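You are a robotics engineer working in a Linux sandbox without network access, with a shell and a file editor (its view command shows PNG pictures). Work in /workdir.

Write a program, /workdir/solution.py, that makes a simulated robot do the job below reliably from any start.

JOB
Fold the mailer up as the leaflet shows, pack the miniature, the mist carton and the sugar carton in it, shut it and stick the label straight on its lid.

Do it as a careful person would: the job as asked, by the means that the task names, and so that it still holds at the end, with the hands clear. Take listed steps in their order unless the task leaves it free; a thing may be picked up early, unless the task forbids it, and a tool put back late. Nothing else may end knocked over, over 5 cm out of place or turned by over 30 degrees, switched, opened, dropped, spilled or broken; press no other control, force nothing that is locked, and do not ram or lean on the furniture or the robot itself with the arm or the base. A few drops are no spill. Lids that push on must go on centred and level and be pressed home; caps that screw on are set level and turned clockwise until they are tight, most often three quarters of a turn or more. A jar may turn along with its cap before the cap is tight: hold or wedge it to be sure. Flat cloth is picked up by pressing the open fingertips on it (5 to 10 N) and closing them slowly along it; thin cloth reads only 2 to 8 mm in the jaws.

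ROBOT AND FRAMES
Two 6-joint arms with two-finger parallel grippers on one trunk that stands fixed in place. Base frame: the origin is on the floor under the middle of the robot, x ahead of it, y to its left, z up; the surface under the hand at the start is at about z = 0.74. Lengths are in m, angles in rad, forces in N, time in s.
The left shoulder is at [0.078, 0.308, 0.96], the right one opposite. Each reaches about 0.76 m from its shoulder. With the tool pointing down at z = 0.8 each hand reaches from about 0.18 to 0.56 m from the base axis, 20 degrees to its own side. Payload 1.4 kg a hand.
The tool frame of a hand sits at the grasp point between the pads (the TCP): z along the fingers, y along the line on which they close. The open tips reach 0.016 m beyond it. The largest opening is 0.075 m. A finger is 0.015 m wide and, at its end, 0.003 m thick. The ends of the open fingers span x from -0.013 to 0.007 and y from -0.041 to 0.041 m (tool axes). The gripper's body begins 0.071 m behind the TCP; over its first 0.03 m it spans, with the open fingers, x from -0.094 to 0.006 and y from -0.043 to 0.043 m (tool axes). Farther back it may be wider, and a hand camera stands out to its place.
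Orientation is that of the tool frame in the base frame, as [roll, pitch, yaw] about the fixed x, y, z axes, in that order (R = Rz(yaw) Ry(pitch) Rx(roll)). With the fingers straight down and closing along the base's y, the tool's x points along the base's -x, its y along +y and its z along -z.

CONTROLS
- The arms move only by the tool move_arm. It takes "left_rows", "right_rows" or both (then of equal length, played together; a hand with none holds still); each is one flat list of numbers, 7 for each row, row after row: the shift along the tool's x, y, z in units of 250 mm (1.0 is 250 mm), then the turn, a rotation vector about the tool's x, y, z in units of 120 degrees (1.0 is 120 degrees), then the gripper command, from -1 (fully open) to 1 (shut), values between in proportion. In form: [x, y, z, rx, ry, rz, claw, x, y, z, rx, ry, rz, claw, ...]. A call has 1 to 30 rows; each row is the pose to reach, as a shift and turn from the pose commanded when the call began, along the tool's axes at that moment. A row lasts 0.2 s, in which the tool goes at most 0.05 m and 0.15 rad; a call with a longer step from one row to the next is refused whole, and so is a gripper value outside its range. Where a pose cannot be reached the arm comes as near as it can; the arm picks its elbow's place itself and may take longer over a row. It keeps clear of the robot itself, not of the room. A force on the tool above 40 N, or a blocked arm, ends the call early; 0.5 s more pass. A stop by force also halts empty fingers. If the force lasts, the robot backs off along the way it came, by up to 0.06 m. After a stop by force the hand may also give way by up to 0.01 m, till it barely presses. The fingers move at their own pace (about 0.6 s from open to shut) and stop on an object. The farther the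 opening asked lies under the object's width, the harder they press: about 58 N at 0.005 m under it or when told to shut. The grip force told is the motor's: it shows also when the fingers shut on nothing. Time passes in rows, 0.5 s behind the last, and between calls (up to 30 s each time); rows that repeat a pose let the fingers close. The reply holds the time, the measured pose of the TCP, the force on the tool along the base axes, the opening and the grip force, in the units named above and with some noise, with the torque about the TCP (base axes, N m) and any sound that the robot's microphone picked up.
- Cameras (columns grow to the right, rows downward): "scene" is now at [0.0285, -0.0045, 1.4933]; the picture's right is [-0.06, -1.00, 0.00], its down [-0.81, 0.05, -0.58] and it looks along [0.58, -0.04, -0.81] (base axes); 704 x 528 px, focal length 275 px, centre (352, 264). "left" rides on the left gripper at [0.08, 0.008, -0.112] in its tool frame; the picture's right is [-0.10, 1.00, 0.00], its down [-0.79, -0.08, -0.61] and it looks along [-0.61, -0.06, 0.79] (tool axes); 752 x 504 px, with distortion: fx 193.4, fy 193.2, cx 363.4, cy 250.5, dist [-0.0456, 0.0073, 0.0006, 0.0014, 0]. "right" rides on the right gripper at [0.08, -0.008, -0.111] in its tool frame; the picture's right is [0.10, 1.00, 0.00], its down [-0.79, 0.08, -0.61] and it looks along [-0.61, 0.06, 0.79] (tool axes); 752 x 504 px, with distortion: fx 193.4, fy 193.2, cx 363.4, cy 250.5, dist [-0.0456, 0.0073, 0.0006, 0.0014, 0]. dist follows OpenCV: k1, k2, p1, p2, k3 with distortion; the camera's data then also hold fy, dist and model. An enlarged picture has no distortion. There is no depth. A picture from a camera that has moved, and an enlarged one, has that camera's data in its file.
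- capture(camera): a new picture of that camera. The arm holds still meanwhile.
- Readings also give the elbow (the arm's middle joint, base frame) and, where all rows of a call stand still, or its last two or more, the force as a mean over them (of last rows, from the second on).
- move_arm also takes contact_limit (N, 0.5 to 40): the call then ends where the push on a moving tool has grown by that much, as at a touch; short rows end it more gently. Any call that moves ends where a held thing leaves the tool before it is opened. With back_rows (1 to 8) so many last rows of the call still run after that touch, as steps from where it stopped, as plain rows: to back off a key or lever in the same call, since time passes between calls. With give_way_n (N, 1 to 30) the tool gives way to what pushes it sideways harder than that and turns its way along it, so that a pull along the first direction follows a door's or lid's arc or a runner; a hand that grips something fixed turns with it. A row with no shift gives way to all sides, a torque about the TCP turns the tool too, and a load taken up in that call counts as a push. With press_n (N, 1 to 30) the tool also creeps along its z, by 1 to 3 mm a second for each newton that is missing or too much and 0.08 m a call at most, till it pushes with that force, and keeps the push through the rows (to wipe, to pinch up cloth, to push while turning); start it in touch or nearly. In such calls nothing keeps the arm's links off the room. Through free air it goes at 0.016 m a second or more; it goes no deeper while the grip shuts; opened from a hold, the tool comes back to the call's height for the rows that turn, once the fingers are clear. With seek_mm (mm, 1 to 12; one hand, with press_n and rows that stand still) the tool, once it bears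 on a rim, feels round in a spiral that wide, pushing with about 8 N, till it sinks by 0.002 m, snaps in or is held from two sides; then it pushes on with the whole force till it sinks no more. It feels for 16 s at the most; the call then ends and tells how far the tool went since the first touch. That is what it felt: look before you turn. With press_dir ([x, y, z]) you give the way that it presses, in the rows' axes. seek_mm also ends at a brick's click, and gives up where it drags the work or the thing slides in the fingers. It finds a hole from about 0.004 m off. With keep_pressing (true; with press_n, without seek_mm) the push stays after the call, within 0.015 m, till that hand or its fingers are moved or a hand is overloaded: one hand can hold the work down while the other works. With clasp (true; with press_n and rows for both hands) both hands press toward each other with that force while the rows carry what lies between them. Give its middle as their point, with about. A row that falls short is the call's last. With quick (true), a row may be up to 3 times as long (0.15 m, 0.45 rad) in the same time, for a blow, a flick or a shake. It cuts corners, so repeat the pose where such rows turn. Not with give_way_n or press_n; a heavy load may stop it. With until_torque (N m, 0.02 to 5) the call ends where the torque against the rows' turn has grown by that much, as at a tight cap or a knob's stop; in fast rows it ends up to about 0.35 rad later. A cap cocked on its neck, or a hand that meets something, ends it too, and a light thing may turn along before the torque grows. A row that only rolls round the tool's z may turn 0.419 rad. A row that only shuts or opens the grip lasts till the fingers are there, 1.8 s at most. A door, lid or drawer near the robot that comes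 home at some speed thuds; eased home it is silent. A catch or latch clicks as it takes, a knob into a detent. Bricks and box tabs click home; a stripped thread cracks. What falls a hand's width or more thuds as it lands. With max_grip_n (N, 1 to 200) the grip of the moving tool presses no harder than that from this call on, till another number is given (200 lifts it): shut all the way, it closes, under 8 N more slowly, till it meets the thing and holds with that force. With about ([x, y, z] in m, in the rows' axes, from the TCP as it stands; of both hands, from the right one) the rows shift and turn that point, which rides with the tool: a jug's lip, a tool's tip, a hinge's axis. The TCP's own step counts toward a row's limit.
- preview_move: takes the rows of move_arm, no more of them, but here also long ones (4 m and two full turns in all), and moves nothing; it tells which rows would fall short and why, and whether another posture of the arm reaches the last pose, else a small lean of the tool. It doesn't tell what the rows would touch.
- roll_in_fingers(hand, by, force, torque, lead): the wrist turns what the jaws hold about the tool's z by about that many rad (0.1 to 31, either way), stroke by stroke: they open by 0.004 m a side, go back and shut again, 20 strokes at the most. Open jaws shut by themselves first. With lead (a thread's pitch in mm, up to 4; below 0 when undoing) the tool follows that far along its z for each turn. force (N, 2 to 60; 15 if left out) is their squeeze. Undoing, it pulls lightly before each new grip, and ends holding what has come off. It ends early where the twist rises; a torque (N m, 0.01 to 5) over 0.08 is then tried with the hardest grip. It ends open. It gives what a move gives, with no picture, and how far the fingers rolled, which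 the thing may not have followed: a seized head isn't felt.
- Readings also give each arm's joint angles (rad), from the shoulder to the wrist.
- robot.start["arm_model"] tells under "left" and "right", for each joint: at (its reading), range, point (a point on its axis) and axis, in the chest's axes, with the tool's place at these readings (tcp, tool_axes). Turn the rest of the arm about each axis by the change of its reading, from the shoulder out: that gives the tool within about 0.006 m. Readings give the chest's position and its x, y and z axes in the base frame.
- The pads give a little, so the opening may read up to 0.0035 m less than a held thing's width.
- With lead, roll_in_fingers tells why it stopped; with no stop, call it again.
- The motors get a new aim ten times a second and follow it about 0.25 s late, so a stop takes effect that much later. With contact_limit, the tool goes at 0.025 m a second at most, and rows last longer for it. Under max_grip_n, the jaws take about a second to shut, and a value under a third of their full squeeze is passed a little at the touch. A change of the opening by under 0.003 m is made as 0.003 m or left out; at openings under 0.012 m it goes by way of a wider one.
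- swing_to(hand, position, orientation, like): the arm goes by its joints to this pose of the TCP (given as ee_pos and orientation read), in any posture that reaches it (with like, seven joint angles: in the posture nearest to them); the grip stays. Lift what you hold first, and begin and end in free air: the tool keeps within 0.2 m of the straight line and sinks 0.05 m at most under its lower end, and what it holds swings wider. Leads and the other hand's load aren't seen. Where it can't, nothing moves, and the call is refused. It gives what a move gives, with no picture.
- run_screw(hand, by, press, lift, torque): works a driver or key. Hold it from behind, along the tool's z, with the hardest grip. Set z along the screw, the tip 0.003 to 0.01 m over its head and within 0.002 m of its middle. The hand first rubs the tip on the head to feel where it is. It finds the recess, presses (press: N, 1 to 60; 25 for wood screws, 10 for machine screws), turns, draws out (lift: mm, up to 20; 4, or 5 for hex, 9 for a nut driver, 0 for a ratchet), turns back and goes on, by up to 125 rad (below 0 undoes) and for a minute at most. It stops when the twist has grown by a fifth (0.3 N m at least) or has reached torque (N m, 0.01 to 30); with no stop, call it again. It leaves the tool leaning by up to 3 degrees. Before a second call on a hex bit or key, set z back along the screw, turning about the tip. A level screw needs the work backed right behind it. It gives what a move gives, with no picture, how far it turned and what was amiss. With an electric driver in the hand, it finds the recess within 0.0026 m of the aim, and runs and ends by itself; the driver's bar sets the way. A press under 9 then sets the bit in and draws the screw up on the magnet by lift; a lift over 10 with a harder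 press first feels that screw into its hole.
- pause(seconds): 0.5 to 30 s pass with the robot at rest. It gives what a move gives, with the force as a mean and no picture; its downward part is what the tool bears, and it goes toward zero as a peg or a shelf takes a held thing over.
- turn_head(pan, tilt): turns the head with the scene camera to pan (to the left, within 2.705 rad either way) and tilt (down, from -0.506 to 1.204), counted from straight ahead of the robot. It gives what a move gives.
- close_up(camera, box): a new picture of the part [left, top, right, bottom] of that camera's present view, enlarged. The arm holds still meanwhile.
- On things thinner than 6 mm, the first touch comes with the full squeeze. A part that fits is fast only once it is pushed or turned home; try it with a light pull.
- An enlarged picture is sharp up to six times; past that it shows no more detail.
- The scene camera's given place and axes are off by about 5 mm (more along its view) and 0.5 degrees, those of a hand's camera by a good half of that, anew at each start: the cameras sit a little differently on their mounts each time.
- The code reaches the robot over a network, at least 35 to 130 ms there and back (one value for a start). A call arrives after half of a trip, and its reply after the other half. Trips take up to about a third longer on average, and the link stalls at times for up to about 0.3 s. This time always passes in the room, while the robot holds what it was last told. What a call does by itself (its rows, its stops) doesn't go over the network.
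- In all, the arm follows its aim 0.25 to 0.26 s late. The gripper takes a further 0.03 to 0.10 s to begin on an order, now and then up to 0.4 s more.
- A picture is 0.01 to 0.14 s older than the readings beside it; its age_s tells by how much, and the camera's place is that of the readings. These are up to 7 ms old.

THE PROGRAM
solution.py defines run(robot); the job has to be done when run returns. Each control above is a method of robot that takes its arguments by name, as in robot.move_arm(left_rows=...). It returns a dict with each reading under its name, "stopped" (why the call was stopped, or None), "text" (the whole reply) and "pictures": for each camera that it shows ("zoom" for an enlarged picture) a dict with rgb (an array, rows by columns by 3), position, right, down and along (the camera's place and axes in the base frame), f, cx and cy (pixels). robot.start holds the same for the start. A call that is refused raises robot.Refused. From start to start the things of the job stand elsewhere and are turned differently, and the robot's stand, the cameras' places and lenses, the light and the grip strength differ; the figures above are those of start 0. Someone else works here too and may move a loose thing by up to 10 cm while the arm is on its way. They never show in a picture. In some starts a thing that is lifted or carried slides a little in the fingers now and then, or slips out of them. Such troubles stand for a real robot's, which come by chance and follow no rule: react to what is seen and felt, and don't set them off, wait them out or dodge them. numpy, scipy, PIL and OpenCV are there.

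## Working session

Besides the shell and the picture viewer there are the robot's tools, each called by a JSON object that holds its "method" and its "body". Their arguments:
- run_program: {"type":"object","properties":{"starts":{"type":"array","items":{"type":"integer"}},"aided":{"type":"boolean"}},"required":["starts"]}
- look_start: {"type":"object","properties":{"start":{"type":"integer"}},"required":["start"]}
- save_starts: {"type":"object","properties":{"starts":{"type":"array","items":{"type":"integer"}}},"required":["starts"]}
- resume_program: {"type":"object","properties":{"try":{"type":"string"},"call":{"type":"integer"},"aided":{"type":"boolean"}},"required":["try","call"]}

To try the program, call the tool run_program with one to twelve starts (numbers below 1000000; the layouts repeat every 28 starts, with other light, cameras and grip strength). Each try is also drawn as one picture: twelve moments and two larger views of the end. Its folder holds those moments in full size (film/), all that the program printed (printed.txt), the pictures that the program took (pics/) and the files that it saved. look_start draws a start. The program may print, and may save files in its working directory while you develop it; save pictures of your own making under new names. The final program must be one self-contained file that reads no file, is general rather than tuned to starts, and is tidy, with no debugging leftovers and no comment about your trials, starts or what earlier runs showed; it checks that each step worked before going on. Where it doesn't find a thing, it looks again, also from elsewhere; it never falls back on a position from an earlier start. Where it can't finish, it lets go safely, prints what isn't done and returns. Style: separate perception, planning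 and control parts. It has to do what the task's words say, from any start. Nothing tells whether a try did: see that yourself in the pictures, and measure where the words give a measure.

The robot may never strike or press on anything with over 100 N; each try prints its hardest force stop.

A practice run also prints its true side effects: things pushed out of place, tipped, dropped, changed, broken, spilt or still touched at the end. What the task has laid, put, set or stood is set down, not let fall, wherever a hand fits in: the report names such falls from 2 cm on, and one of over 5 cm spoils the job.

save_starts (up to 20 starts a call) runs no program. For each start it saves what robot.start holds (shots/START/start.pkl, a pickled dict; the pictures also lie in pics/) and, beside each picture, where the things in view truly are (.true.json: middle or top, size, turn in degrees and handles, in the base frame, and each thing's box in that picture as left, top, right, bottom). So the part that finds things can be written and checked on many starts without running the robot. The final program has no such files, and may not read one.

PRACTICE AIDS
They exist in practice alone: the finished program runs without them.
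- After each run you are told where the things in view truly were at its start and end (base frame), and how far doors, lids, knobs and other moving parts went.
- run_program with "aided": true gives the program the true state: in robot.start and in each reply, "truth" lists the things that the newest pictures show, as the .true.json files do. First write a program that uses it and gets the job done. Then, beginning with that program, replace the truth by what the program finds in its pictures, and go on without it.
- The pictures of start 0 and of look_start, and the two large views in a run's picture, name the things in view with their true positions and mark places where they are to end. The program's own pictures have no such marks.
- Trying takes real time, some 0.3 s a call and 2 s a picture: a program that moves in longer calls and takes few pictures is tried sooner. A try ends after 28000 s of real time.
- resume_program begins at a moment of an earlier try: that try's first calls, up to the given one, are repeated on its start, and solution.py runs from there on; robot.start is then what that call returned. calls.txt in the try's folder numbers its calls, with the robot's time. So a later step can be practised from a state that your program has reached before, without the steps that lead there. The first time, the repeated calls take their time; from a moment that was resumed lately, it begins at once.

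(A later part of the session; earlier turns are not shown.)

{"method": "run_program", "body": {"starts": [417,312,154,409,436,437,438,439,440,441,442,443], "aided": true}}

```text
start 417: the program ran to its end; ended at 1614 s after 1573 calls; force stops 0; side effects: none; picture: runs/110_start417/film.png
truly, at the start (base frame, m): mailer middle [0.448, 0.048, 0.741], turned -37.0 degrees; miniature middle [0.331, 0.373, 0.75], turned 97.0 degrees; mailer inside top [0.45, 0.051, 0.743], turned -37.0 degrees; mist carton middle [0.606, 0.375, 0.748], turned 53.0 degrees; sugar carton middle [0.516, 0.405, 0.748], turned 73.0 degrees; label middle [0.345, -0.246, 0.815], turned -105.0 degrees; label feeder middle [0.393, -0.259, 0.777], turned -105.0 degrees; mailer right front ear middle [0.489, -0.081, 0.741], turned to -0.0 degrees (shut 90.0, open 0.0); mailer left inner wall middle [0.288, 0.168, 0.741], turned to -0.0 degrees (shut 90.0, open 0.0); mailer front wall middle [0.4, -0.016, 0.741], turned to -0.0 degrees (shut 90.0, open 0.0)
truly, at the end (base frame, m): mailer middle [0.461, -0.013, 0.741], turned -77.0 degrees; miniature middle [0.332, 0.404, 0.75], turned 91.0 degrees; mailer inside top [0.465, -0.012, 0.743], turned -77.0 degrees; mist carton middle [0.431, 0.485, 0.748], turned 60.0 degrees; sugar carton middle [0.527, 0.462, 0.748], turned 91.0 degrees; label middle [0.345, -0.246, 0.815], turned -105.0 degrees; label feeder middle [0.393, -0.259, 0.777], turned -105.0 degrees
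truly, parts that move: mailer right front ear turns from 90 (shut) to 0 (open) degrees: -0 at the start, -26.6 to 152.1 on the way, 85.3 at the end; mailer left inner wall turns from 90 (shut) to 0 (open) degrees: -0 at the start, -0 to 110.3 on the way, 96.1 at the end; mailer front wall turns from 90 (shut) to 0 (open) degrees: -0 at the start, -0 to 146.1 on the way, 90.5 at the end; mailer left lid wing turns from 90 (shut) to 0 (open) degrees: 0 at the start, 0 to 0.4 on the way, 0.4 at the end; mailer left outer wall turns from 90 (shut) to 0 (open) degrees: -0 at the start, -6.3 to 90 on the way, 89.6 at the end; mailer left back ear turns from 90 (shut) to 0 (open) degrees: 0 at the start, 0 to 165 on the way, 89.4 at the end; mailer left wall top turns from 90 (shut) to 0 (open) degrees: -0 at the start, -0.1 to 97.4 on the way, 83.2 at the end; mailer back wall turns from 90 (shut) to 0 (open) degrees: -0 at the start, -0 to 88.7 on the way, 87.7 at the end
END: the step "the right wall" does not succeed
last state 1573 t 1613.2

start 312: the program ran to its end; ended at 1121 s after 1054 calls; force stops 0; side effects: none; picture: runs/110_start312/film.png
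truly, at the start (base frame, m): mailer middle [0.42, -0.05, 0.741], turned -95.0 degrees; miniature middle [0.465, 0.323, 0.75], turned -29.0 degrees; mailer inside top [0.424, -0.051, 0.743], turned -95.0 degrees; mist carton middle [0.565, 0.154, 0.748], turned 82.0 degrees; sugar carton middle [0.587, 0.311, 0.748], turned 28.0 degrees; label middle [0.551, -0.352, 0.815], turned -90.0 degrees; mailer right front ear middle [0.332, -0.153, 0.741], turned to -0.0 degrees (shut 90.0, open 0.0); mailer front wall middle [0.341, -0.043, 0.741], turned to -0.0 degrees (shut 90.0, open 0.0); mailer left front ear middle [0.352, 0.067, 0.741], turned to -0.0 degrees (shut 90.0, open 0.0); mailer right outer wall middle [0.409, -0.177, 0.741], turned to -0.0 degrees (shut 90.0, open 0.0); mailer left wall top middle [0.435, 0.113, 0.741], turned to -0.0 degrees (shut 90.0, open 0.0); mailer left inner wall middle [0.439, 0.149, 0.741], turned to -0.0 degrees (shut 90.0, open 0.0); mailer right wall top middle [0.406, -0.213, 0.741], turned to -0.0 degrees (shut 90.0, open 0.0); mailer left outer wall middle [0.432, 0.076, 0.741], turned to -0.0 degrees (shut 90.0, open 0.0); mailer right inner wall middle [0.402, -0.249, 0.741], turned to -0.0 degrees (shut 90.0, open 0.0); mailer right back ear middle [0.489, -0.167, 0.741], turned to 0.0 degrees (shut 90.0, open 0.0)
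truly, at the end (base frame, m): mailer middle [0.392, -0.03, 0.741], turned -81.0 degrees; sugar carton middle [0.391, -0.026, 0.788], turned -81.0 degrees; label middle [0.395, -0.031, 0.808], turned -81.0 degrees; label feeder middle [0.601, -0.352, 0.777], turned -90.0 degrees
truly, parts that move: mailer right front ear turns from 90 (shut) to 0 (open) degrees: -0 at the start, -27.9 to 155.3 on the way, 89.4 at the end; mailer front wall turns from 90 (shut) to 0 (open) degrees: -0 at the start, -0 to 146.8 on the way, 89.2 at the end; mailer left front ear turns from 90 (shut) to 0 (open) degrees: -0 at the start, -27.9 to 149.1 on the way, 89.4 at the end; mailer right outer wall turns from 90 (shut) to 0 (open) degrees: -0 at the start, -0 to 90.3 on the way, 89.6 at the end; mailer left wall top turns from 90 (shut) to 0 (open) degrees: -0 at the start, -0.1 to 97.7 on the way, 94.6 at the end; mailer left inner wall turns from 90 (shut) to 0 (open) degrees: -0 at the start, -0.2 to 110 on the way, 84.8 at the end; mailer right wall top turns from 90 (shut) to 0 (open) degrees: -0 at the start, -0.1 to 99.1 on the way, 82 at the end; mailer left outer wall turns from 90 (shut) to 0 (open) degrees: -0 at the start, -6.4 to 90.4 on the way, 89.6 at the end
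last state 1054 t 1120.4

start 154: the program ran to its end; ended at 1190 s after 1131 calls; force stops 0; side effects: none; picture: runs/110_start154/film.png
truly, at the start (base frame, m): mailer middle [0.388, -0.042, 0.741], turned -101.0 degrees; miniature middle [0.346, 0.261, 0.75], turned 169.0 degrees; mailer inside top [0.392, -0.042, 0.743], turned -101.0 degrees; mist carton middle [0.539, 0.128, 0.748], turned -150.0 degrees; sugar carton middle [0.463, 0.273, 0.748], turned 73.0 degrees; label middle [0.547, -0.418, 0.815], turned -63.0 degrees; mailer left inner wall middle [0.427, 0.154, 0.741], turned to -0.0 degrees (shut 90.0, open 0.0); mailer left wall top middle [0.42, 0.119, 0.741], turned to -0.0 degrees (shut 90.0, open 0.0); mailer left front ear middle [0.333, 0.082, 0.741], turned to -0.0 degrees (shut 90.0, open 0.0); mailer left outer wall middle [0.413, 0.083, 0.741], turned to -0.0 degrees (shut 90.0, open 0.0); mailer right front ear middle [0.29, -0.134, 0.741], turned to -0.0 degrees (shut 90.0, open 0.0); mailer right outer wall middle [0.363, -0.166, 0.741], turned to -0.0 degrees (shut 90.0, open 0.0); mailer right wall top middle [0.356, -0.202, 0.741], turned to -0.0 degrees (shut 90.0, open 0.0); mailer front wall middle [0.31, -0.026, 0.741], turned to 0.0 degrees (shut 90.0, open 0.0); mailer right inner wall middle [0.349, -0.238, 0.741], turned to -0.0 degrees (shut 90.0, open 0.0); mailer left back ear middle [0.486, 0.051, 0.741], turned to 0.0 degrees (shut 90.0, open 0.0)
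truly, at the end (base frame, m): sugar carton middle [0.394, -0.008, 0.788], turned 97.0 degrees; label middle [0.392, -0.012, 0.808], turned -83.0 degrees; label feeder middle [0.591, -0.395, 0.777], turned -63.0 degrees
truly, parts that move: mailer left inner wall turns from 90 (shut) to 0 (open) degrees: -0 at the start, -0 to 110.4 on the way, 84.7 at the end; mailer left wall top turns from 90 (shut) to 0 (open) degrees: -0 at the start, -0.2 to 98.8 on the way, 94.7 at the end; mailer left front ear turns from 90 (shut) to 0 (open) degrees: -0 at the start, -28.6 to 153.9 on the way, 89.4 at the end; mailer left outer wall turns from 90 (shut) to 0 (open) degrees: -0 at the start, -4.7 to 90.3 on the way, 89.6 at the end; mailer right front ear turns from 90 (shut) to 0 (open) degrees: -0 at the start, -28.4 to 156.1 on the way, 89.4 at the end; mailer right outer wall turns from 90 (shut) to 0 (open) degrees: -0 at the start, -0 to 90.3 on the way, 89.6 at the end; mailer right wall top turns from 90 (shut) to 0 (open) degrees: -0 at the start, -0.1 to 99.2 on the way, 81.7 at the end; mailer front wall turns from 90 (shut) to 0 (open) degrees: 0 at the start, 0 to 147.3 on the way, 89.2 at the end
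last state 1131 t 1189.6

start 409: the program ran to its end; ended at 1358 s after 1224 calls; force stops 0; side effects: none; picture: runs/110_start409/film.png
truly, at the start (base frame, m): mailer middle [0.29, -0.065, 0.741], turned -95.0 degrees; miniature middle [0.416, 0.206, 0.75], turned -114.0 degrees; mailer inside top [0.294, -0.065, 0.743], turned -95.0 degrees; mist carton middle [0.286, 0.259, 0.748], turned -9.0 degrees; sugar carton middle [0.22, 0.12, 0.748], turned 94.0 degrees; label middle [0.299, -0.44, 0.815], turned -81.0 degrees; mailer right back ear middle [0.359, -0.181, 0.741], turned to 0.0 degrees (shut 90.0, open 0.0); mailer right outer wall middle [0.279, -0.191, 0.741], turned to -0.0 degrees (shut 90.0, open 0.0); mailer right lid wing middle [0.438, -0.184, 0.741], turned to 0.0 degrees (shut 90.0, open 0.0); mailer back wall middle [0.37, -0.072, 0.741], turned to -0.0 degrees (shut 90.0, open 0.0); mailer right wall top middle [0.276, -0.228, 0.741], turned to -0.0 degrees (shut 90.0, open 0.0); mailer right inner wall middle [0.273, -0.264, 0.741], turned to -0.0 degrees (shut 90.0, open 0.0); mailer lid middle [0.448, -0.078, 0.741], turned to -0.0 degrees (shut 90.0, open 0.0); mailer left inner wall middle [0.307, 0.134, 0.741], turned to -0.0 degrees (shut 90.0, open 0.0); mailer left wall top middle [0.304, 0.099, 0.741], turned to -0.0 degrees (shut 90.0, open 0.0); mailer right front ear middle [0.203, -0.168, 0.741], turned to -0.0 degrees (shut 90.0, open 0.0)
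truly, at the end (base frame, m): mist carton middle [0.391, -0.003, 0.771], turned -89.0 degrees; sugar carton middle [0.392, 0.001, 0.788], turned 91.0 degrees; label middle [0.392, -0.009, 0.808], turned -90.0 degrees; label feeder middle [0.348, -0.432, 0.777], turned -81.0 degrees
truly, parts that move: mailer right back ear turns from 90 (shut) to 0 (open) degrees: 0 at the start, 0 to 164.9 on the way, 89.4 at the end; mailer right outer wall turns from 90 (shut) to 0 (open) degrees: -0 at the start, -0 to 90 on the way, 89.6 at the end; mailer right lid wing turns from 90 (shut) to 0 (open) degrees: 0 at the start, 0 to 172 on the way, 100.5 at the end; mailer back wall turns from 90 (shut) to 0 (open) degrees: -0 at the start, -0 to 91.2 on the way, 91.1 at the end; mailer right wall top turns from 90 (shut) to 0 (open) degrees: -0 at the start, -0.1 to 98.1 on the way, 82 at the end; mailer right inner wall turns from 90 (shut) to 0 (open) degrees: -0 at the start, -0 to 110.1 on the way, 97.3 at the end; mailer lid turns from 90 (shut) to 0 (open) degrees: -0 at the start, -47.1 to 91.5 on the way, 91.5 at the end; mailer left inner wall turns from 90 (shut) to 0 (open) degrees: -0 at the start, -0 to 110.1 on the way, 84.7 at the end
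last state 1224 t 1357.8

start 436: the program ran to its end; ended at 1203 s after 1101 calls; force stops 0; side effects: none; picture: runs/110_start436/film.png
truly, at the start (base frame, m): mailer middle [0.246, -0.065, 0.741], turned -89.0 degrees; miniature middle [0.422, 0.177, 0.75], turned -100.0 degrees; mailer inside top [0.25, -0.065, 0.743], turned -89.0 degrees; mist carton middle [0.47, 0.319, 0.748], turned -76.0 degrees; sugar carton middle [0.509, 0.121, 0.748], turned -7.0 degrees; label middle [0.31, -0.408, 0.815], turned -61.0 degrees; mailer right back ear middle [0.327, -0.173, 0.741], turned to 0.0 degrees (shut 90.0, open 0.0); mailer right lid wing middle [0.406, -0.167, 0.741], turned to 0.0 degrees (shut 90.0, open 0.0); mailer back wall middle [0.326, -0.063, 0.741], turned to -0.0 degrees (shut 90.0, open 0.0); mailer right outer wall middle [0.249, -0.192, 0.741], turned to -0.0 degrees (shut 90.0, open 0.0); mailer lid middle [0.404, -0.061, 0.741], turned to -0.0 degrees (shut 90.0, open 0.0); mailer right wall top middle [0.25, -0.228, 0.741], turned to -0.0 degrees (shut 90.0, open 0.0); mailer right inner wall middle [0.251, -0.264, 0.741], turned to -0.0 degrees (shut 90.0, open 0.0); mailer tuck flap middle [0.479, -0.059, 0.741], turned to -0.0 degrees (shut 90.0, open 0.0); label feeder middle [0.354, -0.384, 0.777], turned -61.0 degrees; mailer right front ear middle [0.17, -0.177, 0.741], turned to -0.0 degrees (shut 90.0, open 0.0)
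truly, at the end (base frame, m): mailer middle [0.386, -0.007, 0.741], turned -88.0 degrees; mist carton middle [0.388, -0.004, 0.771], turned 92.0 degrees; sugar carton middle [0.387, -0.007, 0.788], turned -88.0 degrees; label middle [0.386, -0.009, 0.808], turned -88.0 degrees; label feeder middle [0.354, -0.384, 0.777], turned -61.0 degrees
truly, parts that move: mailer right back ear turns from 90 (shut) to 0 (open) degrees: 0 at the start, 0 to 162.3 on the way, 89.4 at the end; mailer right lid wing turns from 90 (shut) to 0 (open) degrees: 0 at the start, 0 to 172 on the way, 102.2 at the end; mailer back wall turns from 90 (shut) to 0 (open) degrees: -0 at the start, -0.1 to 91.2 on the way, 91.1 at the end; mailer right outer wall turns from 90 (shut) to 0 (open) degrees: -0 at the start, -0.1 to 90.3 on the way, 89.6 at the end; mailer lid turns from 90 (shut) to 0 (open) degrees: -0 at the start, -47.6 to 91.5 on the way, 91.5 at the end; mailer right wall top turns from 90 (shut) to 0 (open) degrees: -0 at the start, -0.1 to 99.1 on the way, 82.4 at the end; mailer right inner wall turns from 90 (shut) to 0 (open) degrees: -0 at the start, -0 to 109.7 on the way, 97 at the end; mailer tuck flap turns from 90 (shut) to 0 (open) degrees: -0 at the start, -3.4 to 114.8 on the way, 88.1 at the end
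last state 1101 t 1202.7

start 437: the program ran to its end; ended at 1419 s after 1268 calls; force stops 0; side effects: none; picture: runs/110_start437/film.png
truly, at the start (base frame, m): mailer middle [0.29, -0.065, 0.741], turned -95.0 degrees; miniature middle [0.416, 0.206, 0.75], turned -114.0 degrees; mailer inside top [0.294, -0.065, 0.743], turned -95.0 degrees; mist carton middle [0.286, 0.259, 0.748], turned -9.0 degrees; sugar carton middle [0.22, 0.12, 0.748], turned 94.0 degrees; label middle [0.299, -0.44, 0.815], turned -81.0 degrees; mailer left inner wall middle [0.307, 0.134, 0.741], turned to -0.0 degrees (shut 90.0, open 0.0); mailer left wall top middle [0.304, 0.099, 0.741], turned to -0.0 degrees (shut 90.0, open 0.0); mailer left outer wall middle [0.301, 0.062, 0.741], turned to -0.0 degrees (shut 90.0, open 0.0); mailer right outer wall middle [0.279, -0.191, 0.741], turned to -0.0 degrees (shut 90.0, open 0.0); mailer right wall top middle [0.276, -0.228, 0.741], turned to -0.0 degrees (shut 90.0, open 0.0); mailer right back ear middle [0.359, -0.181, 0.741], turned to 0.0 degrees (shut 90.0, open 0.0); mailer left front ear middle [0.222, 0.052, 0.741], turned to -0.0 degrees (shut 90.0, open 0.0); mailer right front ear middle [0.203, -0.168, 0.741], turned to -0.0 degrees (shut 90.0, open 0.0); mailer left back ear middle [0.378, 0.038, 0.741], turned to 0.0 degrees (shut 90.0, open 0.0); mailer right inner wall middle [0.273, -0.264, 0.741], turned to -0.0 degrees (shut 90.0, open 0.0)
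truly, at the end (base frame, m): sugar carton middle [0.384, -0.007, 0.788], turned 93.0 degrees; label middle [0.384, -0.012, 0.808], turned -85.0 degrees; label feeder middle [0.348, -0.432, 0.777], turned -81.0 degrees
truly, parts that move: mailer left inner wall turns from 90 (shut) to 0 (open) degrees: -0 at the start, -0 to 110.2 on the way, 84.7 at the end; mailer left wall top turns from 90 (shut) to 0 (open) degrees: -0 at the start, -0.2 to 98.7 on the way, 94.7 at the end; mailer left outer wall turns from 90 (shut) to 0 (open) degrees: -0 at the start, -3.9 to 90.4 on the way, 89.6 at the end; mailer right outer wall turns from 90 (shut) to 0 (open) degrees: -0 at the start, -0 to 90 on the way, 89.6 at the end; mailer right wall top turns from 90 (shut) to 0 (open) degrees: -0 at the start, -0.1 to 98.1 on the way, 81.6 at the end; mailer right back ear turns from 90 (shut) to 0 (open) degrees: 0 at the start, 0 to 167.3 on the way, 89.4 at the end; mailer left front ear turns from 90 (shut) to 0 (open) degrees: -0 at the start, -27.9 to 153.3 on the way, 89.4 at the end; mailer right front ear turns from 90 (shut) to 0 (open) degrees: -0 at the start, -27.9 to 155.3 on the way, 89.4 at the end
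last state 1268 t 1419.0

start 438: the program ran to its end; ended at 1248 s after 1113 calls; force stops 0; side effects: none; picture: runs/110_start438/film.png
truly, at the start (base frame, m): mailer middle [0.381, -0.032, 0.741], turned -90.0 degrees; miniature middle [0.473, 0.344, 0.75], turned -97.0 degrees; mailer inside top [0.385, -0.032, 0.743], turned -90.0 degrees; mist carton middle [0.583, 0.349, 0.748], turned -86.0 degrees; sugar carton middle [0.518, 0.23, 0.748], turned 171.0 degrees; label middle [0.421, -0.379, 0.815], turned -108.0 degrees; mailer right front ear middle [0.302, -0.142, 0.741], turned to -0.0 degrees (shut 90.0, open 0.0); mailer front wall middle [0.302, -0.032, 0.741], turned to 0.0 degrees (shut 90.0, open 0.0); mailer right outer wall middle [0.381, -0.159, 0.741], turned to -0.0 degrees (shut 90.0, open 0.0); mailer right wall top middle [0.38, -0.196, 0.741], turned to -0.0 degrees (shut 90.0, open 0.0); mailer right inner wall middle [0.38, -0.232, 0.741], turned to -0.0 degrees (shut 90.0, open 0.0); mailer right back ear middle [0.459, -0.143, 0.741], turned to 0.0 degrees (shut 90.0, open 0.0); mailer back wall middle [0.462, -0.033, 0.741], turned to -0.0 degrees (shut 90.0, open 0.0); mailer left front ear middle [0.304, 0.078, 0.741], turned to -0.0 degrees (shut 90.0, open 0.0); mailer left outer wall middle [0.382, 0.095, 0.741], turned to -0.0 degrees (shut 90.0, open 0.0); mailer right lid wing middle [0.538, -0.139, 0.741], turned to 0.0 degrees (shut 90.0, open 0.0)
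truly, at the end (base frame, m): sugar carton middle [0.408, -0.057, 0.788], turned -91.0 degrees; label middle [0.409, -0.064, 0.808], turned -92.0 degrees; label feeder middle [0.469, -0.394, 0.777], turned -108.0 degrees; mailer right wall top middle [0.407, -0.151, 0.809], turned to 81.6 degrees (shut 90.0, open 0.0)
truly, parts that move: mailer right front ear turns from 90 (shut) to 0 (open) degrees: -0 at the start, -27.9 to 156.7 on the way, 89.4 at the end; mailer front wall turns from 90 (shut) to 0 (open) degrees: 0 at the start, 0 to 147.1 on the way, 89.2 at the end; mailer right outer wall turns from 90 (shut) to 0 (open) degrees: -0 at the start, -0 to 90.3 on the way, 89.6 at the end; mailer right wall top turns from 90 (shut) to 0 (open) degrees: -0 at the start, -0.1 to 99.2 on the way, 81.6 at the end; mailer right inner wall turns from 90 (shut) to 0 (open) degrees: -0 at the start, -0 to 109.1 on the way, 97.7 at the end; mailer right back ear turns from 90 (shut) to 0 (open) degrees: 0 at the start, 0 to 165.5 on the way, 89.4 at the end; mailer back wall turns from 90 (shut) to 0 (open) degrees: -0 at the start, -0 to 91.2 on the way, 91.1 at the end; mailer left front ear turns from 90 (shut) to 0 (open) degrees: -0 at the start, -27.9 to 153.3 on the way, 89.4 at the end
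last state 1113 t 1247.6

start 439: the program ran to its end; ended at 1215 s after 1081 calls; force stops 0; side effects: none; picture: runs/110_start439/film.png
truly, at the start (base frame, m): mailer middle [0.452, -0.044, 0.741], turned -133.0 degrees; miniature middle [0.367, 0.164, 0.75], turned 99.0 degrees; mailer inside top [0.455, -0.047, 0.743], turned -133.0 degrees; mist carton middle [0.422, 0.283, 0.748], turned -138.0 degrees; sugar carton middle [0.488, 0.193, 0.748], turned -178.0 degrees; label middle [0.437, -0.493, 0.815], turned -76.0 degrees; mailer front wall middle [0.393, 0.01, 0.741], turned to -0.0 degrees (shut 90.0, open 0.0); mailer left front ear middle [0.469, 0.09, 0.741], turned to -0.0 degrees (shut 90.0, open 0.0); mailer right front ear middle [0.319, -0.072, 0.741], turned to -0.0 degrees (shut 90.0, open 0.0); label feeder middle [0.485, -0.481, 0.777], turned -76.0 degrees; mailer left outer wall middle [0.538, 0.049, 0.741], turned to -0.0 degrees (shut 90.0, open 0.0); mailer left wall top middle [0.563, 0.076, 0.741], turned to -0.0 degrees (shut 90.0, open 0.0); mailer right outer wall middle [0.365, -0.138, 0.741], turned to -0.0 degrees (shut 90.0, open 0.0); mailer left inner wall middle [0.587, 0.102, 0.741], turned to -0.0 degrees (shut 90.0, open 0.0); mailer right wall top middle [0.34, -0.165, 0.741], turned to -0.0 degrees (shut 90.0, open 0.0); mailer back wall middle [0.51, -0.099, 0.741], turned to -0.0 degrees (shut 90.0, open 0.0)
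truly, at the end (base frame, m): mist carton middle [0.413, -0.047, 0.771], turned 88.0 degrees; sugar carton middle [0.412, -0.046, 0.788], turned -92.0 degrees; label middle [0.408, -0.05, 0.808], turned -93.0 degrees; label feeder middle [0.485, -0.481, 0.777], turned -76.0 degrees
truly, parts that move: mailer front wall turns from 90 (shut) to 0 (open) degrees: -0 at the start, -0 to 145.9 on the way, 89.2 at the end; mailer left front ear turns from 90 (shut) to 0 (open) degrees: -0 at the start, -26.3 to 152.7 on the way, 89.4 at the end; mailer right front ear turns from 90 (shut) to 0 (open) degrees: -0 at the start, -26.2 to 153.4 on the way, 89.4 at the end; mailer left outer wall turns from 90 (shut) to 0 (open) degrees: -0 at the start, -5.8 to 90.2 on the way, 89.6 at the end; mailer left wall top turns from 90 (shut) to 0 (open) degrees: -0 at the start, -0.1 to 98.5 on the way, 94.7 at the end; mailer right outer wall turns from 90 (shut) to 0 (open) degrees: -0 at the start, -0 to 90.2 on the way, 89.6 at the end; mailer left inner wall turns from 90 (shut) to 0 (open) degrees: -0 at the start, -0 to 110.3 on the way, 84.7 at the end; mailer right wall top turns from 90 (shut) to 0 (open) degrees: -0 at the start, -0.1 to 99.1 on the way, 81.7 at the end
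last state 1081 t 1214.5

start 440: the program ran to its end; ended at 1291 s after 1106 calls; force stops 0; side effects: none; picture: runs/110_start440/film.png
truly, at the start (base frame, m): mailer middle [0.503, -0.191, 0.741], turned 142.0 degrees; miniature middle [0.365, 0.171, 0.75], turned 4.0 degrees; mailer inside top [0.501, -0.194, 0.743], turned 142.0 degrees; mist carton middle [0.551, 0.236, 0.748], turned 65.0 degrees; sugar carton middle [0.545, 0.107, 0.748], turned -154.0 degrees; label middle [0.446, -0.566, 0.815], turned -66.0 degrees; mailer right lid wing middle [0.322, -0.249, 0.741], turned to 0.0 degrees (shut 90.0, open 0.0); mailer right back ear middle [0.368, -0.184, 0.741], turned to 0.0 degrees (shut 90.0, open 0.0); mailer lid middle [0.405, -0.315, 0.741], turned to -0.0 degrees (shut 90.0, open 0.0); mailer back wall middle [0.454, -0.254, 0.741], turned to -0.0 degrees (shut 90.0, open 0.0); mailer tuck flap middle [0.359, -0.374, 0.741], turned to -0.0 degrees (shut 90.0, open 0.0); mailer right outer wall middle [0.404, -0.112, 0.741], turned to -0.0 degrees (shut 90.0, open 0.0); mailer right wall top middle [0.375, -0.089, 0.741], turned to -0.0 degrees (shut 90.0, open 0.0); mailer right inner wall middle [0.347, -0.067, 0.741], turned to -0.0 degrees (shut 90.0, open 0.0); mailer left lid wing middle [0.489, -0.38, 0.741], turned to 0.0 degrees (shut 90.0, open 0.0); mailer left back ear middle [0.541, -0.321, 0.741], turned to 0.0 degrees (shut 90.0, open 0.0)
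truly, at the end (base frame, m): mailer middle [0.391, -0.014, 0.741], turned -79.0 degrees; sugar carton middle [0.389, -0.014, 0.788], turned 101.0 degrees; label middle [0.393, -0.012, 0.808], turned -79.0 degrees; label feeder middle [0.492, -0.545, 0.777], turned -66.0 degrees
truly, parts that move: mailer right lid wing turns from 90 (shut) to 0 (open) degrees: 0 at the start, 0 to 172 on the way, 100.9 at the end; mailer right back ear turns from 90 (shut) to 0 (open) degrees: 0 at the start, 0 to 165.6 on the way, 89.4 at the end; mailer lid turns from 90 (shut) to 0 (open) degrees: -0 at the start, -47.2 to 91.5 on the way, 91.5 at the end; mailer back wall turns from 90 (shut) to 0 (open) degrees: -0 at the start, -0 to 91.2 on the way, 91.1 at the end; mailer tuck flap turns from 90 (shut) to 0 (open) degrees: -0 at the start, -3.3 to 114.7 on the way, 88.1 at the end; mailer right outer wall turns from 90 (shut) to 0 (open) degrees: -0 at the start, -0 to 90.3 on the way, 89.6 at the end; mailer right wall top turns from 90 (shut) to 0 (open) degrees: -0 at the start, -0.1 to 99.3 on the way, 81.9 at the end; mailer right inner wall turns from 90 (shut) to 0 (open) degrees: -0 at the start, -0 to 109 on the way, 97.5 at the end
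last state 1106 t 1288.4

start 441: the program ran to its end; ended at 1325 s after 1236 calls; force stops 1, the hardest at 51 N; side effects: none; picture: runs/110_start441/film.png
truly, at the start (base frame, m): mailer middle [0.403, -0.153, 0.741], turned -60.0 degrees; miniature middle [0.58, 0.169, 0.75], turned 65.0 degrees; mailer inside top [0.406, -0.151, 0.743], turned -60.0 degrees; mist carton middle [0.336, 0.347, 0.748], turned -31.0 degrees; sugar carton middle [0.396, 0.16, 0.748], turned 84.0 degrees; label middle [0.357, -0.459, 0.815], turned -84.0 degrees; mailer left inner wall middle [0.302, 0.019, 0.741], turned to -0.0 degrees (shut 90.0, open 0.0); mailer left front ear middle [0.28, -0.098, 0.741], turned to -0.0 degrees (shut 90.0, open 0.0); mailer front wall middle [0.334, -0.194, 0.741], turned to 0.0 degrees (shut 90.0, open 0.0); mailer left wall top middle [0.32, -0.012, 0.741], turned to -0.0 degrees (shut 90.0, open 0.0); mailer left outer wall middle [0.339, -0.044, 0.741], turned to -0.0 degrees (shut 90.0, open 0.0); mailer left back ear middle [0.415, -0.019, 0.741], turned to 0.0 degrees (shut 90.0, open 0.0); mailer left lid wing middle [0.485, 0.018, 0.741], turned to 0.0 degrees (shut 90.0, open 0.0); mailer right front ear middle [0.391, -0.288, 0.741], turned to -0.0 degrees (shut 90.0, open 0.0); mailer back wall middle [0.472, -0.113, 0.741], turned to -0.0 degrees (shut 90.0, open 0.0); mailer right outer wall middle [0.467, -0.263, 0.741], turned to -0.0 degrees (shut 90.0, open 0.0)
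truly, at the end (base frame, m): sugar carton middle [0.434, -0.028, 0.788], turned 87.0 degrees; label middle [0.442, -0.038, 0.808], turned -91.0 degrees; label feeder middle [0.406, -0.454, 0.777], turned -84.0 degrees
truly, parts that move: mailer left inner wall turns from 90 (shut) to 0 (open) degrees: -0 at the start, -0 to 110.3 on the way, 98.7 at the end; mailer left front ear turns from 90 (shut) to 0 (open) degrees: -0 at the start, -27.9 to 153.4 on the way, 89.8 at the end; mailer front wall turns from 90 (shut) to 0 (open) degrees: 0 at the start, 0 to 146.9 on the way, 89.2 at the end; mailer left wall top turns from 90 (shut) to 0 (open) degrees: -0 at the start, -0.2 to 97.5 on the way, 80.6 at the end; mailer left outer wall turns from 90 (shut) to 0 (open) degrees: -0 at the start, -5.4 to 90.4 on the way, 89.7 at the end; mailer left back ear turns from 90 (shut) to 0 (open) degrees: 0 at the start, 0 to 167.7 on the way, 90 at the end; mailer left lid wing turns from 90 (shut) to 0 (open) degrees: 0 at the start, -1.5 to 172 on the way, 100.7 at the end; mailer right front ear turns from 90 (shut) to 0 (open) degrees: -0 at the start, -27.9 to 155.1 on the way, 89.4 at the end
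last state 1236 t 1325.4

start 442: the program ran to its end; ended at 1360 s after 1218 calls; force stops 0; side effects: none; picture: runs/110_start442/film.png
truly, at the start (base frame, m): mailer middle [0.437, -0.163, 0.741], turned -76.0 degrees; miniature middle [0.339, 0.227, 0.75], turned 163.0 degrees; mailer inside top [0.441, -0.162, 0.743], turned -76.0 degrees; mist carton middle [0.511, 0.036, 0.748], turned 111.0 degrees; sugar carton middle [0.532, 0.173, 0.748], turned 24.0 degrees; label middle [0.307, -0.52, 0.815], turned -123.0 degrees; mailer right front ear middle [0.387, -0.288, 0.741], turned to -0.0 degrees (shut 90.0, open 0.0); mailer front wall middle [0.36, -0.182, 0.741], turned to 0.0 degrees (shut 90.0, open 0.0); mailer right outer wall middle [0.467, -0.286, 0.741], turned to -0.0 degrees (shut 90.0, open 0.0); mailer right wall top middle [0.476, -0.322, 0.741], turned to -0.0 degrees (shut 90.0, open 0.0); mailer right inner wall middle [0.485, -0.357, 0.741], turned to -0.0 degrees (shut 90.0, open 0.0); mailer left front ear middle [0.335, -0.074, 0.741], turned to -0.0 degrees (shut 90.0, open 0.0); mailer right back ear middle [0.539, -0.251, 0.741], turned to 0.0 degrees (shut 90.0, open 0.0); mailer back wall middle [0.515, -0.144, 0.741], turned to -0.0 degrees (shut 90.0, open 0.0); mailer left outer wall middle [0.407, -0.039, 0.741], turned to -0.0 degrees (shut 90.0, open 0.0); mailer left wall top middle [0.398, -0.004, 0.741], turned to -0.0 degrees (shut 90.0, open 0.0)
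truly, at the end (base frame, m): mailer middle [0.423, -0.062, 0.741], turned -78.0 degrees; sugar carton middle [0.421, -0.06, 0.788], turned 101.0 degrees; label middle [0.422, -0.064, 0.808], turned -78.0 degrees; label feeder middle [0.348, -0.547, 0.777], turned -123.0 degrees
truly, parts that move: mailer right front ear turns from 90 (shut) to 0 (open) degrees: -0 at the start, -27.9 to 154.9 on the way, 89.4 at the end; mailer front wall turns from 90 (shut) to 0 (open) degrees: 0 at the start, 0 to 147.1 on the way, 89.2 at the end; mailer right outer wall turns from 90 (shut) to 0 (open) degrees: -0 at the start, -0 to 90.3 on the way, 89.6 at the end; mailer right wall top turns from 90 (shut) to 0 (open) degrees: -0 at the start, -0.1 to 99.2 on the way, 82.8 at the end; mailer right inner wall turns from 90 (shut) to 0 (open) degrees: -0 at the start, -0 to 110.2 on the way, 96.6 at the end; mailer left front ear turns from 90 (shut) to 0 (open) degrees: -0 at the start, -27.9 to 152.2 on the way, 89.4 at the end; mailer right back ear turns from 90 (shut) to 0 (open) degrees: 0 at the start, 0 to 165.9 on the way, 89.4 at the end; mailer back wall turns from 90 (shut) to 0 (open) degrees: -0 at the start, -0.1 to 91.2 on the way, 91.1 at the end
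last state 1218 t 1359.8

start 443: the program ran to its end; ended at 2308 s after 1747 calls; force stops 0; side effects: none; picture: runs/110_start443/film.png
truly, at the start (base frame, m): mailer middle [0.36, -0.046, 0.741], turned -98.0 degrees; miniature middle [0.4, 0.307, 0.75], turned -68.0 degrees; mailer inside top [0.364, -0.046, 0.743], turned -98.0 degrees; mist carton middle [0.364, 0.457, 0.748], turned 11.0 degrees; sugar carton middle [0.491, 0.185, 0.748], turned -62.0 degrees; label middle [0.39, -0.324, 0.815], turned -81.0 degrees; mailer front wall middle [0.281, -0.034, 0.741], turned to 0.0 degrees (shut 90.0, open 0.0); mailer right front ear middle [0.267, -0.143, 0.741], turned to -0.0 degrees (shut 90.0, open 0.0); mailer left front ear middle [0.298, 0.075, 0.741], turned to -0.0 degrees (shut 90.0, open 0.0); mailer right outer wall middle [0.342, -0.171, 0.741], turned to -0.0 degrees (shut 90.0, open 0.0); mailer left inner wall middle [0.389, 0.152, 0.741], turned to -0.0 degrees (shut 90.0, open 0.0); mailer right wall top middle [0.336, -0.208, 0.741], turned to -0.0 degrees (shut 90.0, open 0.0); mailer back wall middle [0.439, -0.057, 0.741], turned to -0.0 degrees (shut 90.0, open 0.0); mailer left outer wall middle [0.378, 0.08, 0.741], turned to -0.0 degrees (shut 90.0, open 0.0); mailer left wall top middle [0.384, 0.117, 0.741], turned to -0.0 degrees (shut 90.0, open 0.0); mailer right back ear middle [0.422, -0.166, 0.741], turned to 0.0 degrees (shut 90.0, open 0.0)
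truly, at the end (base frame, m): mailer middle [0.342, -0.018, 0.742], turned -90.0 degrees; miniature middle [0.481, 0.454, 0.75], turned 90.0 degrees; mailer inside top [0.346, -0.018, 0.743], turned -90.0 degrees; mist carton middle [0.364, 0.457, 0.748], turned 11.0 degrees; sugar carton middle [0.259, 0.328, 0.748], turned -60.0 degrees; label middle [0.39, -0.324, 0.815], turned -81.0 degrees; label feeder middle [0.439, -0.316, 0.777], turned -81.0 degrees; mailer right inner wall middle [0.342, -0.218, 0.742], turned to 0.0 degrees (shut 90.0, open 0.0); mailer right wall top middle [0.342, -0.182, 0.742], turned to -0.0 degrees (shut 90.0, open 0.0); mailer left inner wall middle [0.342, 0.182, 0.742], turned to 0.1 degrees (shut 90.0, open 0.0)
truly, parts that move: mailer front wall turns from 90 (shut) to 0 (open) degrees: 0 at the start, 0 to 146.2 on the way, 85.3 at the end; mailer right front ear turns from 90 (shut) to 0 (open) degrees: -0 at the start, -27.1 to 154.8 on the way, 91.7 at the end; mailer left front ear turns from 90 (shut) to 0 (open) degrees: -0 at the start, -27.2 to 152.2 on the way, 90.3 at the end; mailer right outer wall turns from 90 (shut) to 0 (open) degrees: -0 at the start, -0 to 1.5 on the way, 0 at the end; mailer left inner wall turns from 90 (shut) to 0 (open) degrees: -0 at the start, -0 to 2.4 on the way, 0.1 at the end; mailer right wall top turns from 90 (shut) to 0 (open) degrees: -0 at the start, -0.1 to 0.3 on the way, -0 at the end; mailer back wall turns from 90 (shut) to 0 (open) degrees: -0 at the start, -0 to 0.1 on the way, -0 at the end; mailer left outer wall turns from 90 (shut) to 0 (open) degrees: -0 at the start, -5.7 to 0.3 on the way, -0 at the end
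END: the step "the back and left walls" does not succeed
last state 1747 t 2305.6
```

```bash
cd /workdir; for r in runs/110_start*; do t=$(grep -a -E " (tucked|astride|67|home) R" $r/out.txt | sed -E 's/^ *[0-9]+ //; s/ w[0-9]+\)/)/; s/ (t|i|w|fe|be|o)[LR]=[0-9]+//g; s/R\(e /(/g; s/ L [-0-9,]+//; s/Fl=[0-9]+//' | head -6 | tr '\n' ' ' | tr -s ' ' | cut -c1-200); echo ${r#runs/110_start} $t; done; for r in runs/110_start*; do echo -n "${r#runs/110_start} "; for h in L R; do grep -a -E "^ *[0-9]+ out 15 $h" $r/out.txt | head -1 | sed -E 's/^ *[0-9]+ out 15 //; s/ w[0-9]+\)/)/g; s/ (t|i|w|fe|be|o)[LR]=[0-9]+//g; s/\) [LR]\(e [^)]*\)/)/' | tr '\n' ' '; echo -n " n=$(grep -a -c -E "^ *[0-9]+ out 1. $h" $r/out.txt)   "; done; echo; done
```

```text
154 tucked (3,4,4) Lid=58 astride (2,4,2) 67 (2,4,-3) Lid=68 |-1,3,-1 home (3,2,-5) Lid=92 |-1,-0,-3
312 tucked (3,3,4) Lid=56 astride (0,2,1) Lid=62 67 (-0,3,-1) Lid=66 home (2,-4,-6) Lid=92 |0,-4,-3
409 tucked (2,4,2) Lid=59 astride (2,4,1) |0,3,0 67 (2,1,-7) Lid=74 |0,3,0 home (2,-0,-6) Lid=92
417
436 tucked (1,4,5) Lid=60 astride (0,4,3) Lid=57 67 (1,4,-2) Lid=64 home (2,4,-6) B=91 Lid=92
437 tucked (1,2,3) Lid=59 astride (-1,0,1) 67 (-0,4,-1) Lid=62 home (1,3,-6) Lid=92
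438 tucked (1,5,4) Lid=64 astride (-0,4,2) Lid=60 67 (0,3,-2) Lid=68 home (3,-3,-5) Lid=92 |1,-4,-3
439 tucked (4,4,2) Lid=58 astride (3,4,2) 67 (2,3,-2) Lid=68 home (5,-2,-6) Lid=92 |1,-5,-2
440 tucked (4,6,3) Lid=58 |-1,3,1 astride (2,6,3) |-1,3,2 67 (3,-2,-7) Lid=77 |-1,3,1 home (5,-4,-6) Lid=92
441 tucked (4,5,1) Lid=61 astride (1,5,-2) Lid=65 |0,3,3 67 (1,2,-8) Lid=80 |0,3,3 home (5,-3,-6) Lid=92 |2,-3,1
442 tucked (5,2,2) Lid=60 astride (3,1,1) 67 (3,2,-3) Lid=71 home (3,-5,-4) Lid=92 |-1,-3,-3
443
154 L(e 1,7,5 L 15,-2,1) |-4,4,-3  n=2   R(e -2,-2,1 L 16,1,3) |4,-0,-1  n=2   
312 L(e 6,2,3 L 14,-2,2) |-4,5,-4  n=3   R(e -2,-5,2 L 16,3,3) |4,2,-1  n=2   
409 L(e 3,6,6 L 14,-2,1) |-5,1,-2  n=2   R(e 2,-3,3 L 15,2,2) |8,-1,-0  n=2   
417 L(e 5,7,6 L 15,-2,2) |-7,5,-5  n=2    n=0   
436 L(e 5,7,6 L 14,-3,1) |-5,1,-1  n=2   R(e 2,-2,4 L 15,1,2) |7,-1,-0  n=2   
437 L(e -1,7,6 L 15,-3,2) |-4,1,-2  n=2   R(e 2,-2,4 L 15,2,2) |7,0,-1  n=2   
438 L(e 2,8,5 L 15,-3,3) |-5,1,-1  n=2   R(e 2,-3,3 L 15,2,2) |8,2,-1  n=2   
439 L(e 3,6,5 L 14,-3,2) |-1,1,-2  n=2   R(e 2,-3,3 L 15,2,1) |9,1,-0  n=2   
440 L(e 9,-1,5 L 13,-1,1) |-4,3,-2  n=1   R(e 1,-3,0 L 15,2,3) |4,2,0  n=2   
441 L(e 2,6,4 L 14,-2,1)   n=2   R(e 15,-4,1 L 13,1,1) |7,4,1  n=1   
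442 L(e 5,7,6 L 14,-3,1) |-6,5,-4  n=2   R(e -1,-5,3 L 16,3,1) |5,1,-1  n=2   
443  n=0    n=0   
```

```bash
cd /workdir && echo 417; sed -n '/^== 5/,$p' runs/110_start417/out.txt | sed -n '/ inside /,$p' | cut -c1-160 | head -42; echo 443; sed -n '/^== 5/,$p' runs/110_start443/out.txt | cut -c1-160 | head -24; grep -a -h -B3 -A2 "STOP.* N" runs/110_start441/out.txt | cut -c1-200 | head
```

```text
417
 659 inside L(e -6,1,3 L 8,-0,0 w32) beL=89 oL=89 tL=96 iL=66 beR=90 
 662 out 15 L(e 5,7,6 L 15,-2,2 w32) R(e 10,-3,-7 L 7,1,-20 w2) tL=89 iL=76 feR=84 beR=87 |-7,5,-5
 665 down L(e 5,2,4 L 15,-1,-14 w32) R(e 10,-3,-8 L 7,1,-20 w2) |-7,5,-5
 670 out 16 L(e 16,4,7 L 13,-3,5 w32) R(e 9,-3,-8 L 8,1,-20 w2) tL=70 iL=110 |-8,5,-4
 673 down L(e 17,-11,-11 L 15,-3,-9 w32) R(e 9,-3,-8 L 8,1,-20 w2) tL=79 iL=101 |-8,4,-4
#675 heard: click
 678 obs moved -10,7,-4
 693 obs Lid~-24 oL~91
== 6 the right wall state693 t=775
 701 obs F=90 
#703 drawn 10/10 to [ 0.453 -0.02 ] -80
 708 park |-6,9,3
 711 obs moved -6,10,3
#721 drawn 5/5 to [ 0.453 -0.02 ] -80
 726 park |-2,8,3
 729 obs moved -2,9,3
#739 drawn 5/5 to [ 0.453 -0.02 ] -80
 744 park |-3,10,3
 747 obs moved -3,10,3
#757 drawn 5/5 to [ 0.453 -0.02 ] -80
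 762 park |-1,8,3
 765 obs moved -1,9,3
#775 drawn 5/5 to [ 0.453 -0.02 ] -80
 780 park |-2,8,3
 783 obs moved -3,9,3
#793 drawn 5/5 to [ 0.453 -0.02 ] -80
 798 park |-2,7,4
 801 obs moved -2,8,3
#811 drawn 5/5 to [ 0.453 -0.02 ] -80
 816 park |-4,8,3
 819 obs moved -5,9,3
#829 drawn 5/5 to [ 0.453 -0.02 ] -80
 834 park |-1,8,3
 837 obs moved -1,9,3
#847 drawn 5/5 to [ 0.453 -0.02 ] -80
 852 park iL=98 |-2,8,3
 855 obs moved -3,10,3
#865 drawn 5/5 to [ 0.453 -0.02 ] -80
 870 park |-3,9,3
 873 obs moved -3,10,3
#883 drawn 5/5 to [ 0.453 -0.02 ] -80
 888 park |-1,9,3
443
== 5 the back and left walls state563 t=685
#567 take sugar carton lean 0 [ 2. -1.  0.]
#591 aside sugar carton [0.26 0.34 0.74] 120
#595 take miniature lean 0 [ 3. -2.  0.]
#625 aside miniature [0.485 0.46  0.74 ] -90
#643 slid 7/7 to [ 0.341 -0.002] -92
 644 park |2,5,-3
 647 park |2,5,-3
#666 slid 5/5 to [0.321 0.002] -91
 667 park |5,14,-2
 670 park |5,14,-2
 673 obs moved 5,14,-1
#689 slid 6/6 to [ 0.331 -0.001] -90
 690 park |6,9,-0
 693 park |6,9,-0
 696 obs moved 6,9,0
#712 slid 5/5 to [0.32  0.002] -90
 713 park |6,9,-0
 716 park |6,9,-0
 719 obs moved 6,9,-0
#735 slid 6/6 to [ 0.33  -0.001] -90
 736 park |7,7,-0
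 739 park |7,7,-0
 742 obs moved 7,8,0
 296 under L(e 0,0,0 L -4,0,-2 w30) 
 301 33 L(e 1,1,4 L 1,2,3 w2) F=31 feL=35 oL=-5 
 305 wall set L(e 1,-0,-1 L 1,0,1 w30) F=14 feL=20 oL=0 
#319 STOP stopped in row 4 (left hand): the force on the tool passed its limit at 51 N (the readings are from after the 
the front wall: a move was stopped (stopped in row 4 (left hand): the force on the tool passed its limit at 51 N (the readings are from after the stop); the commanded pose is now the measured one)
 330 obs feL=16  F~9 feL~60
```

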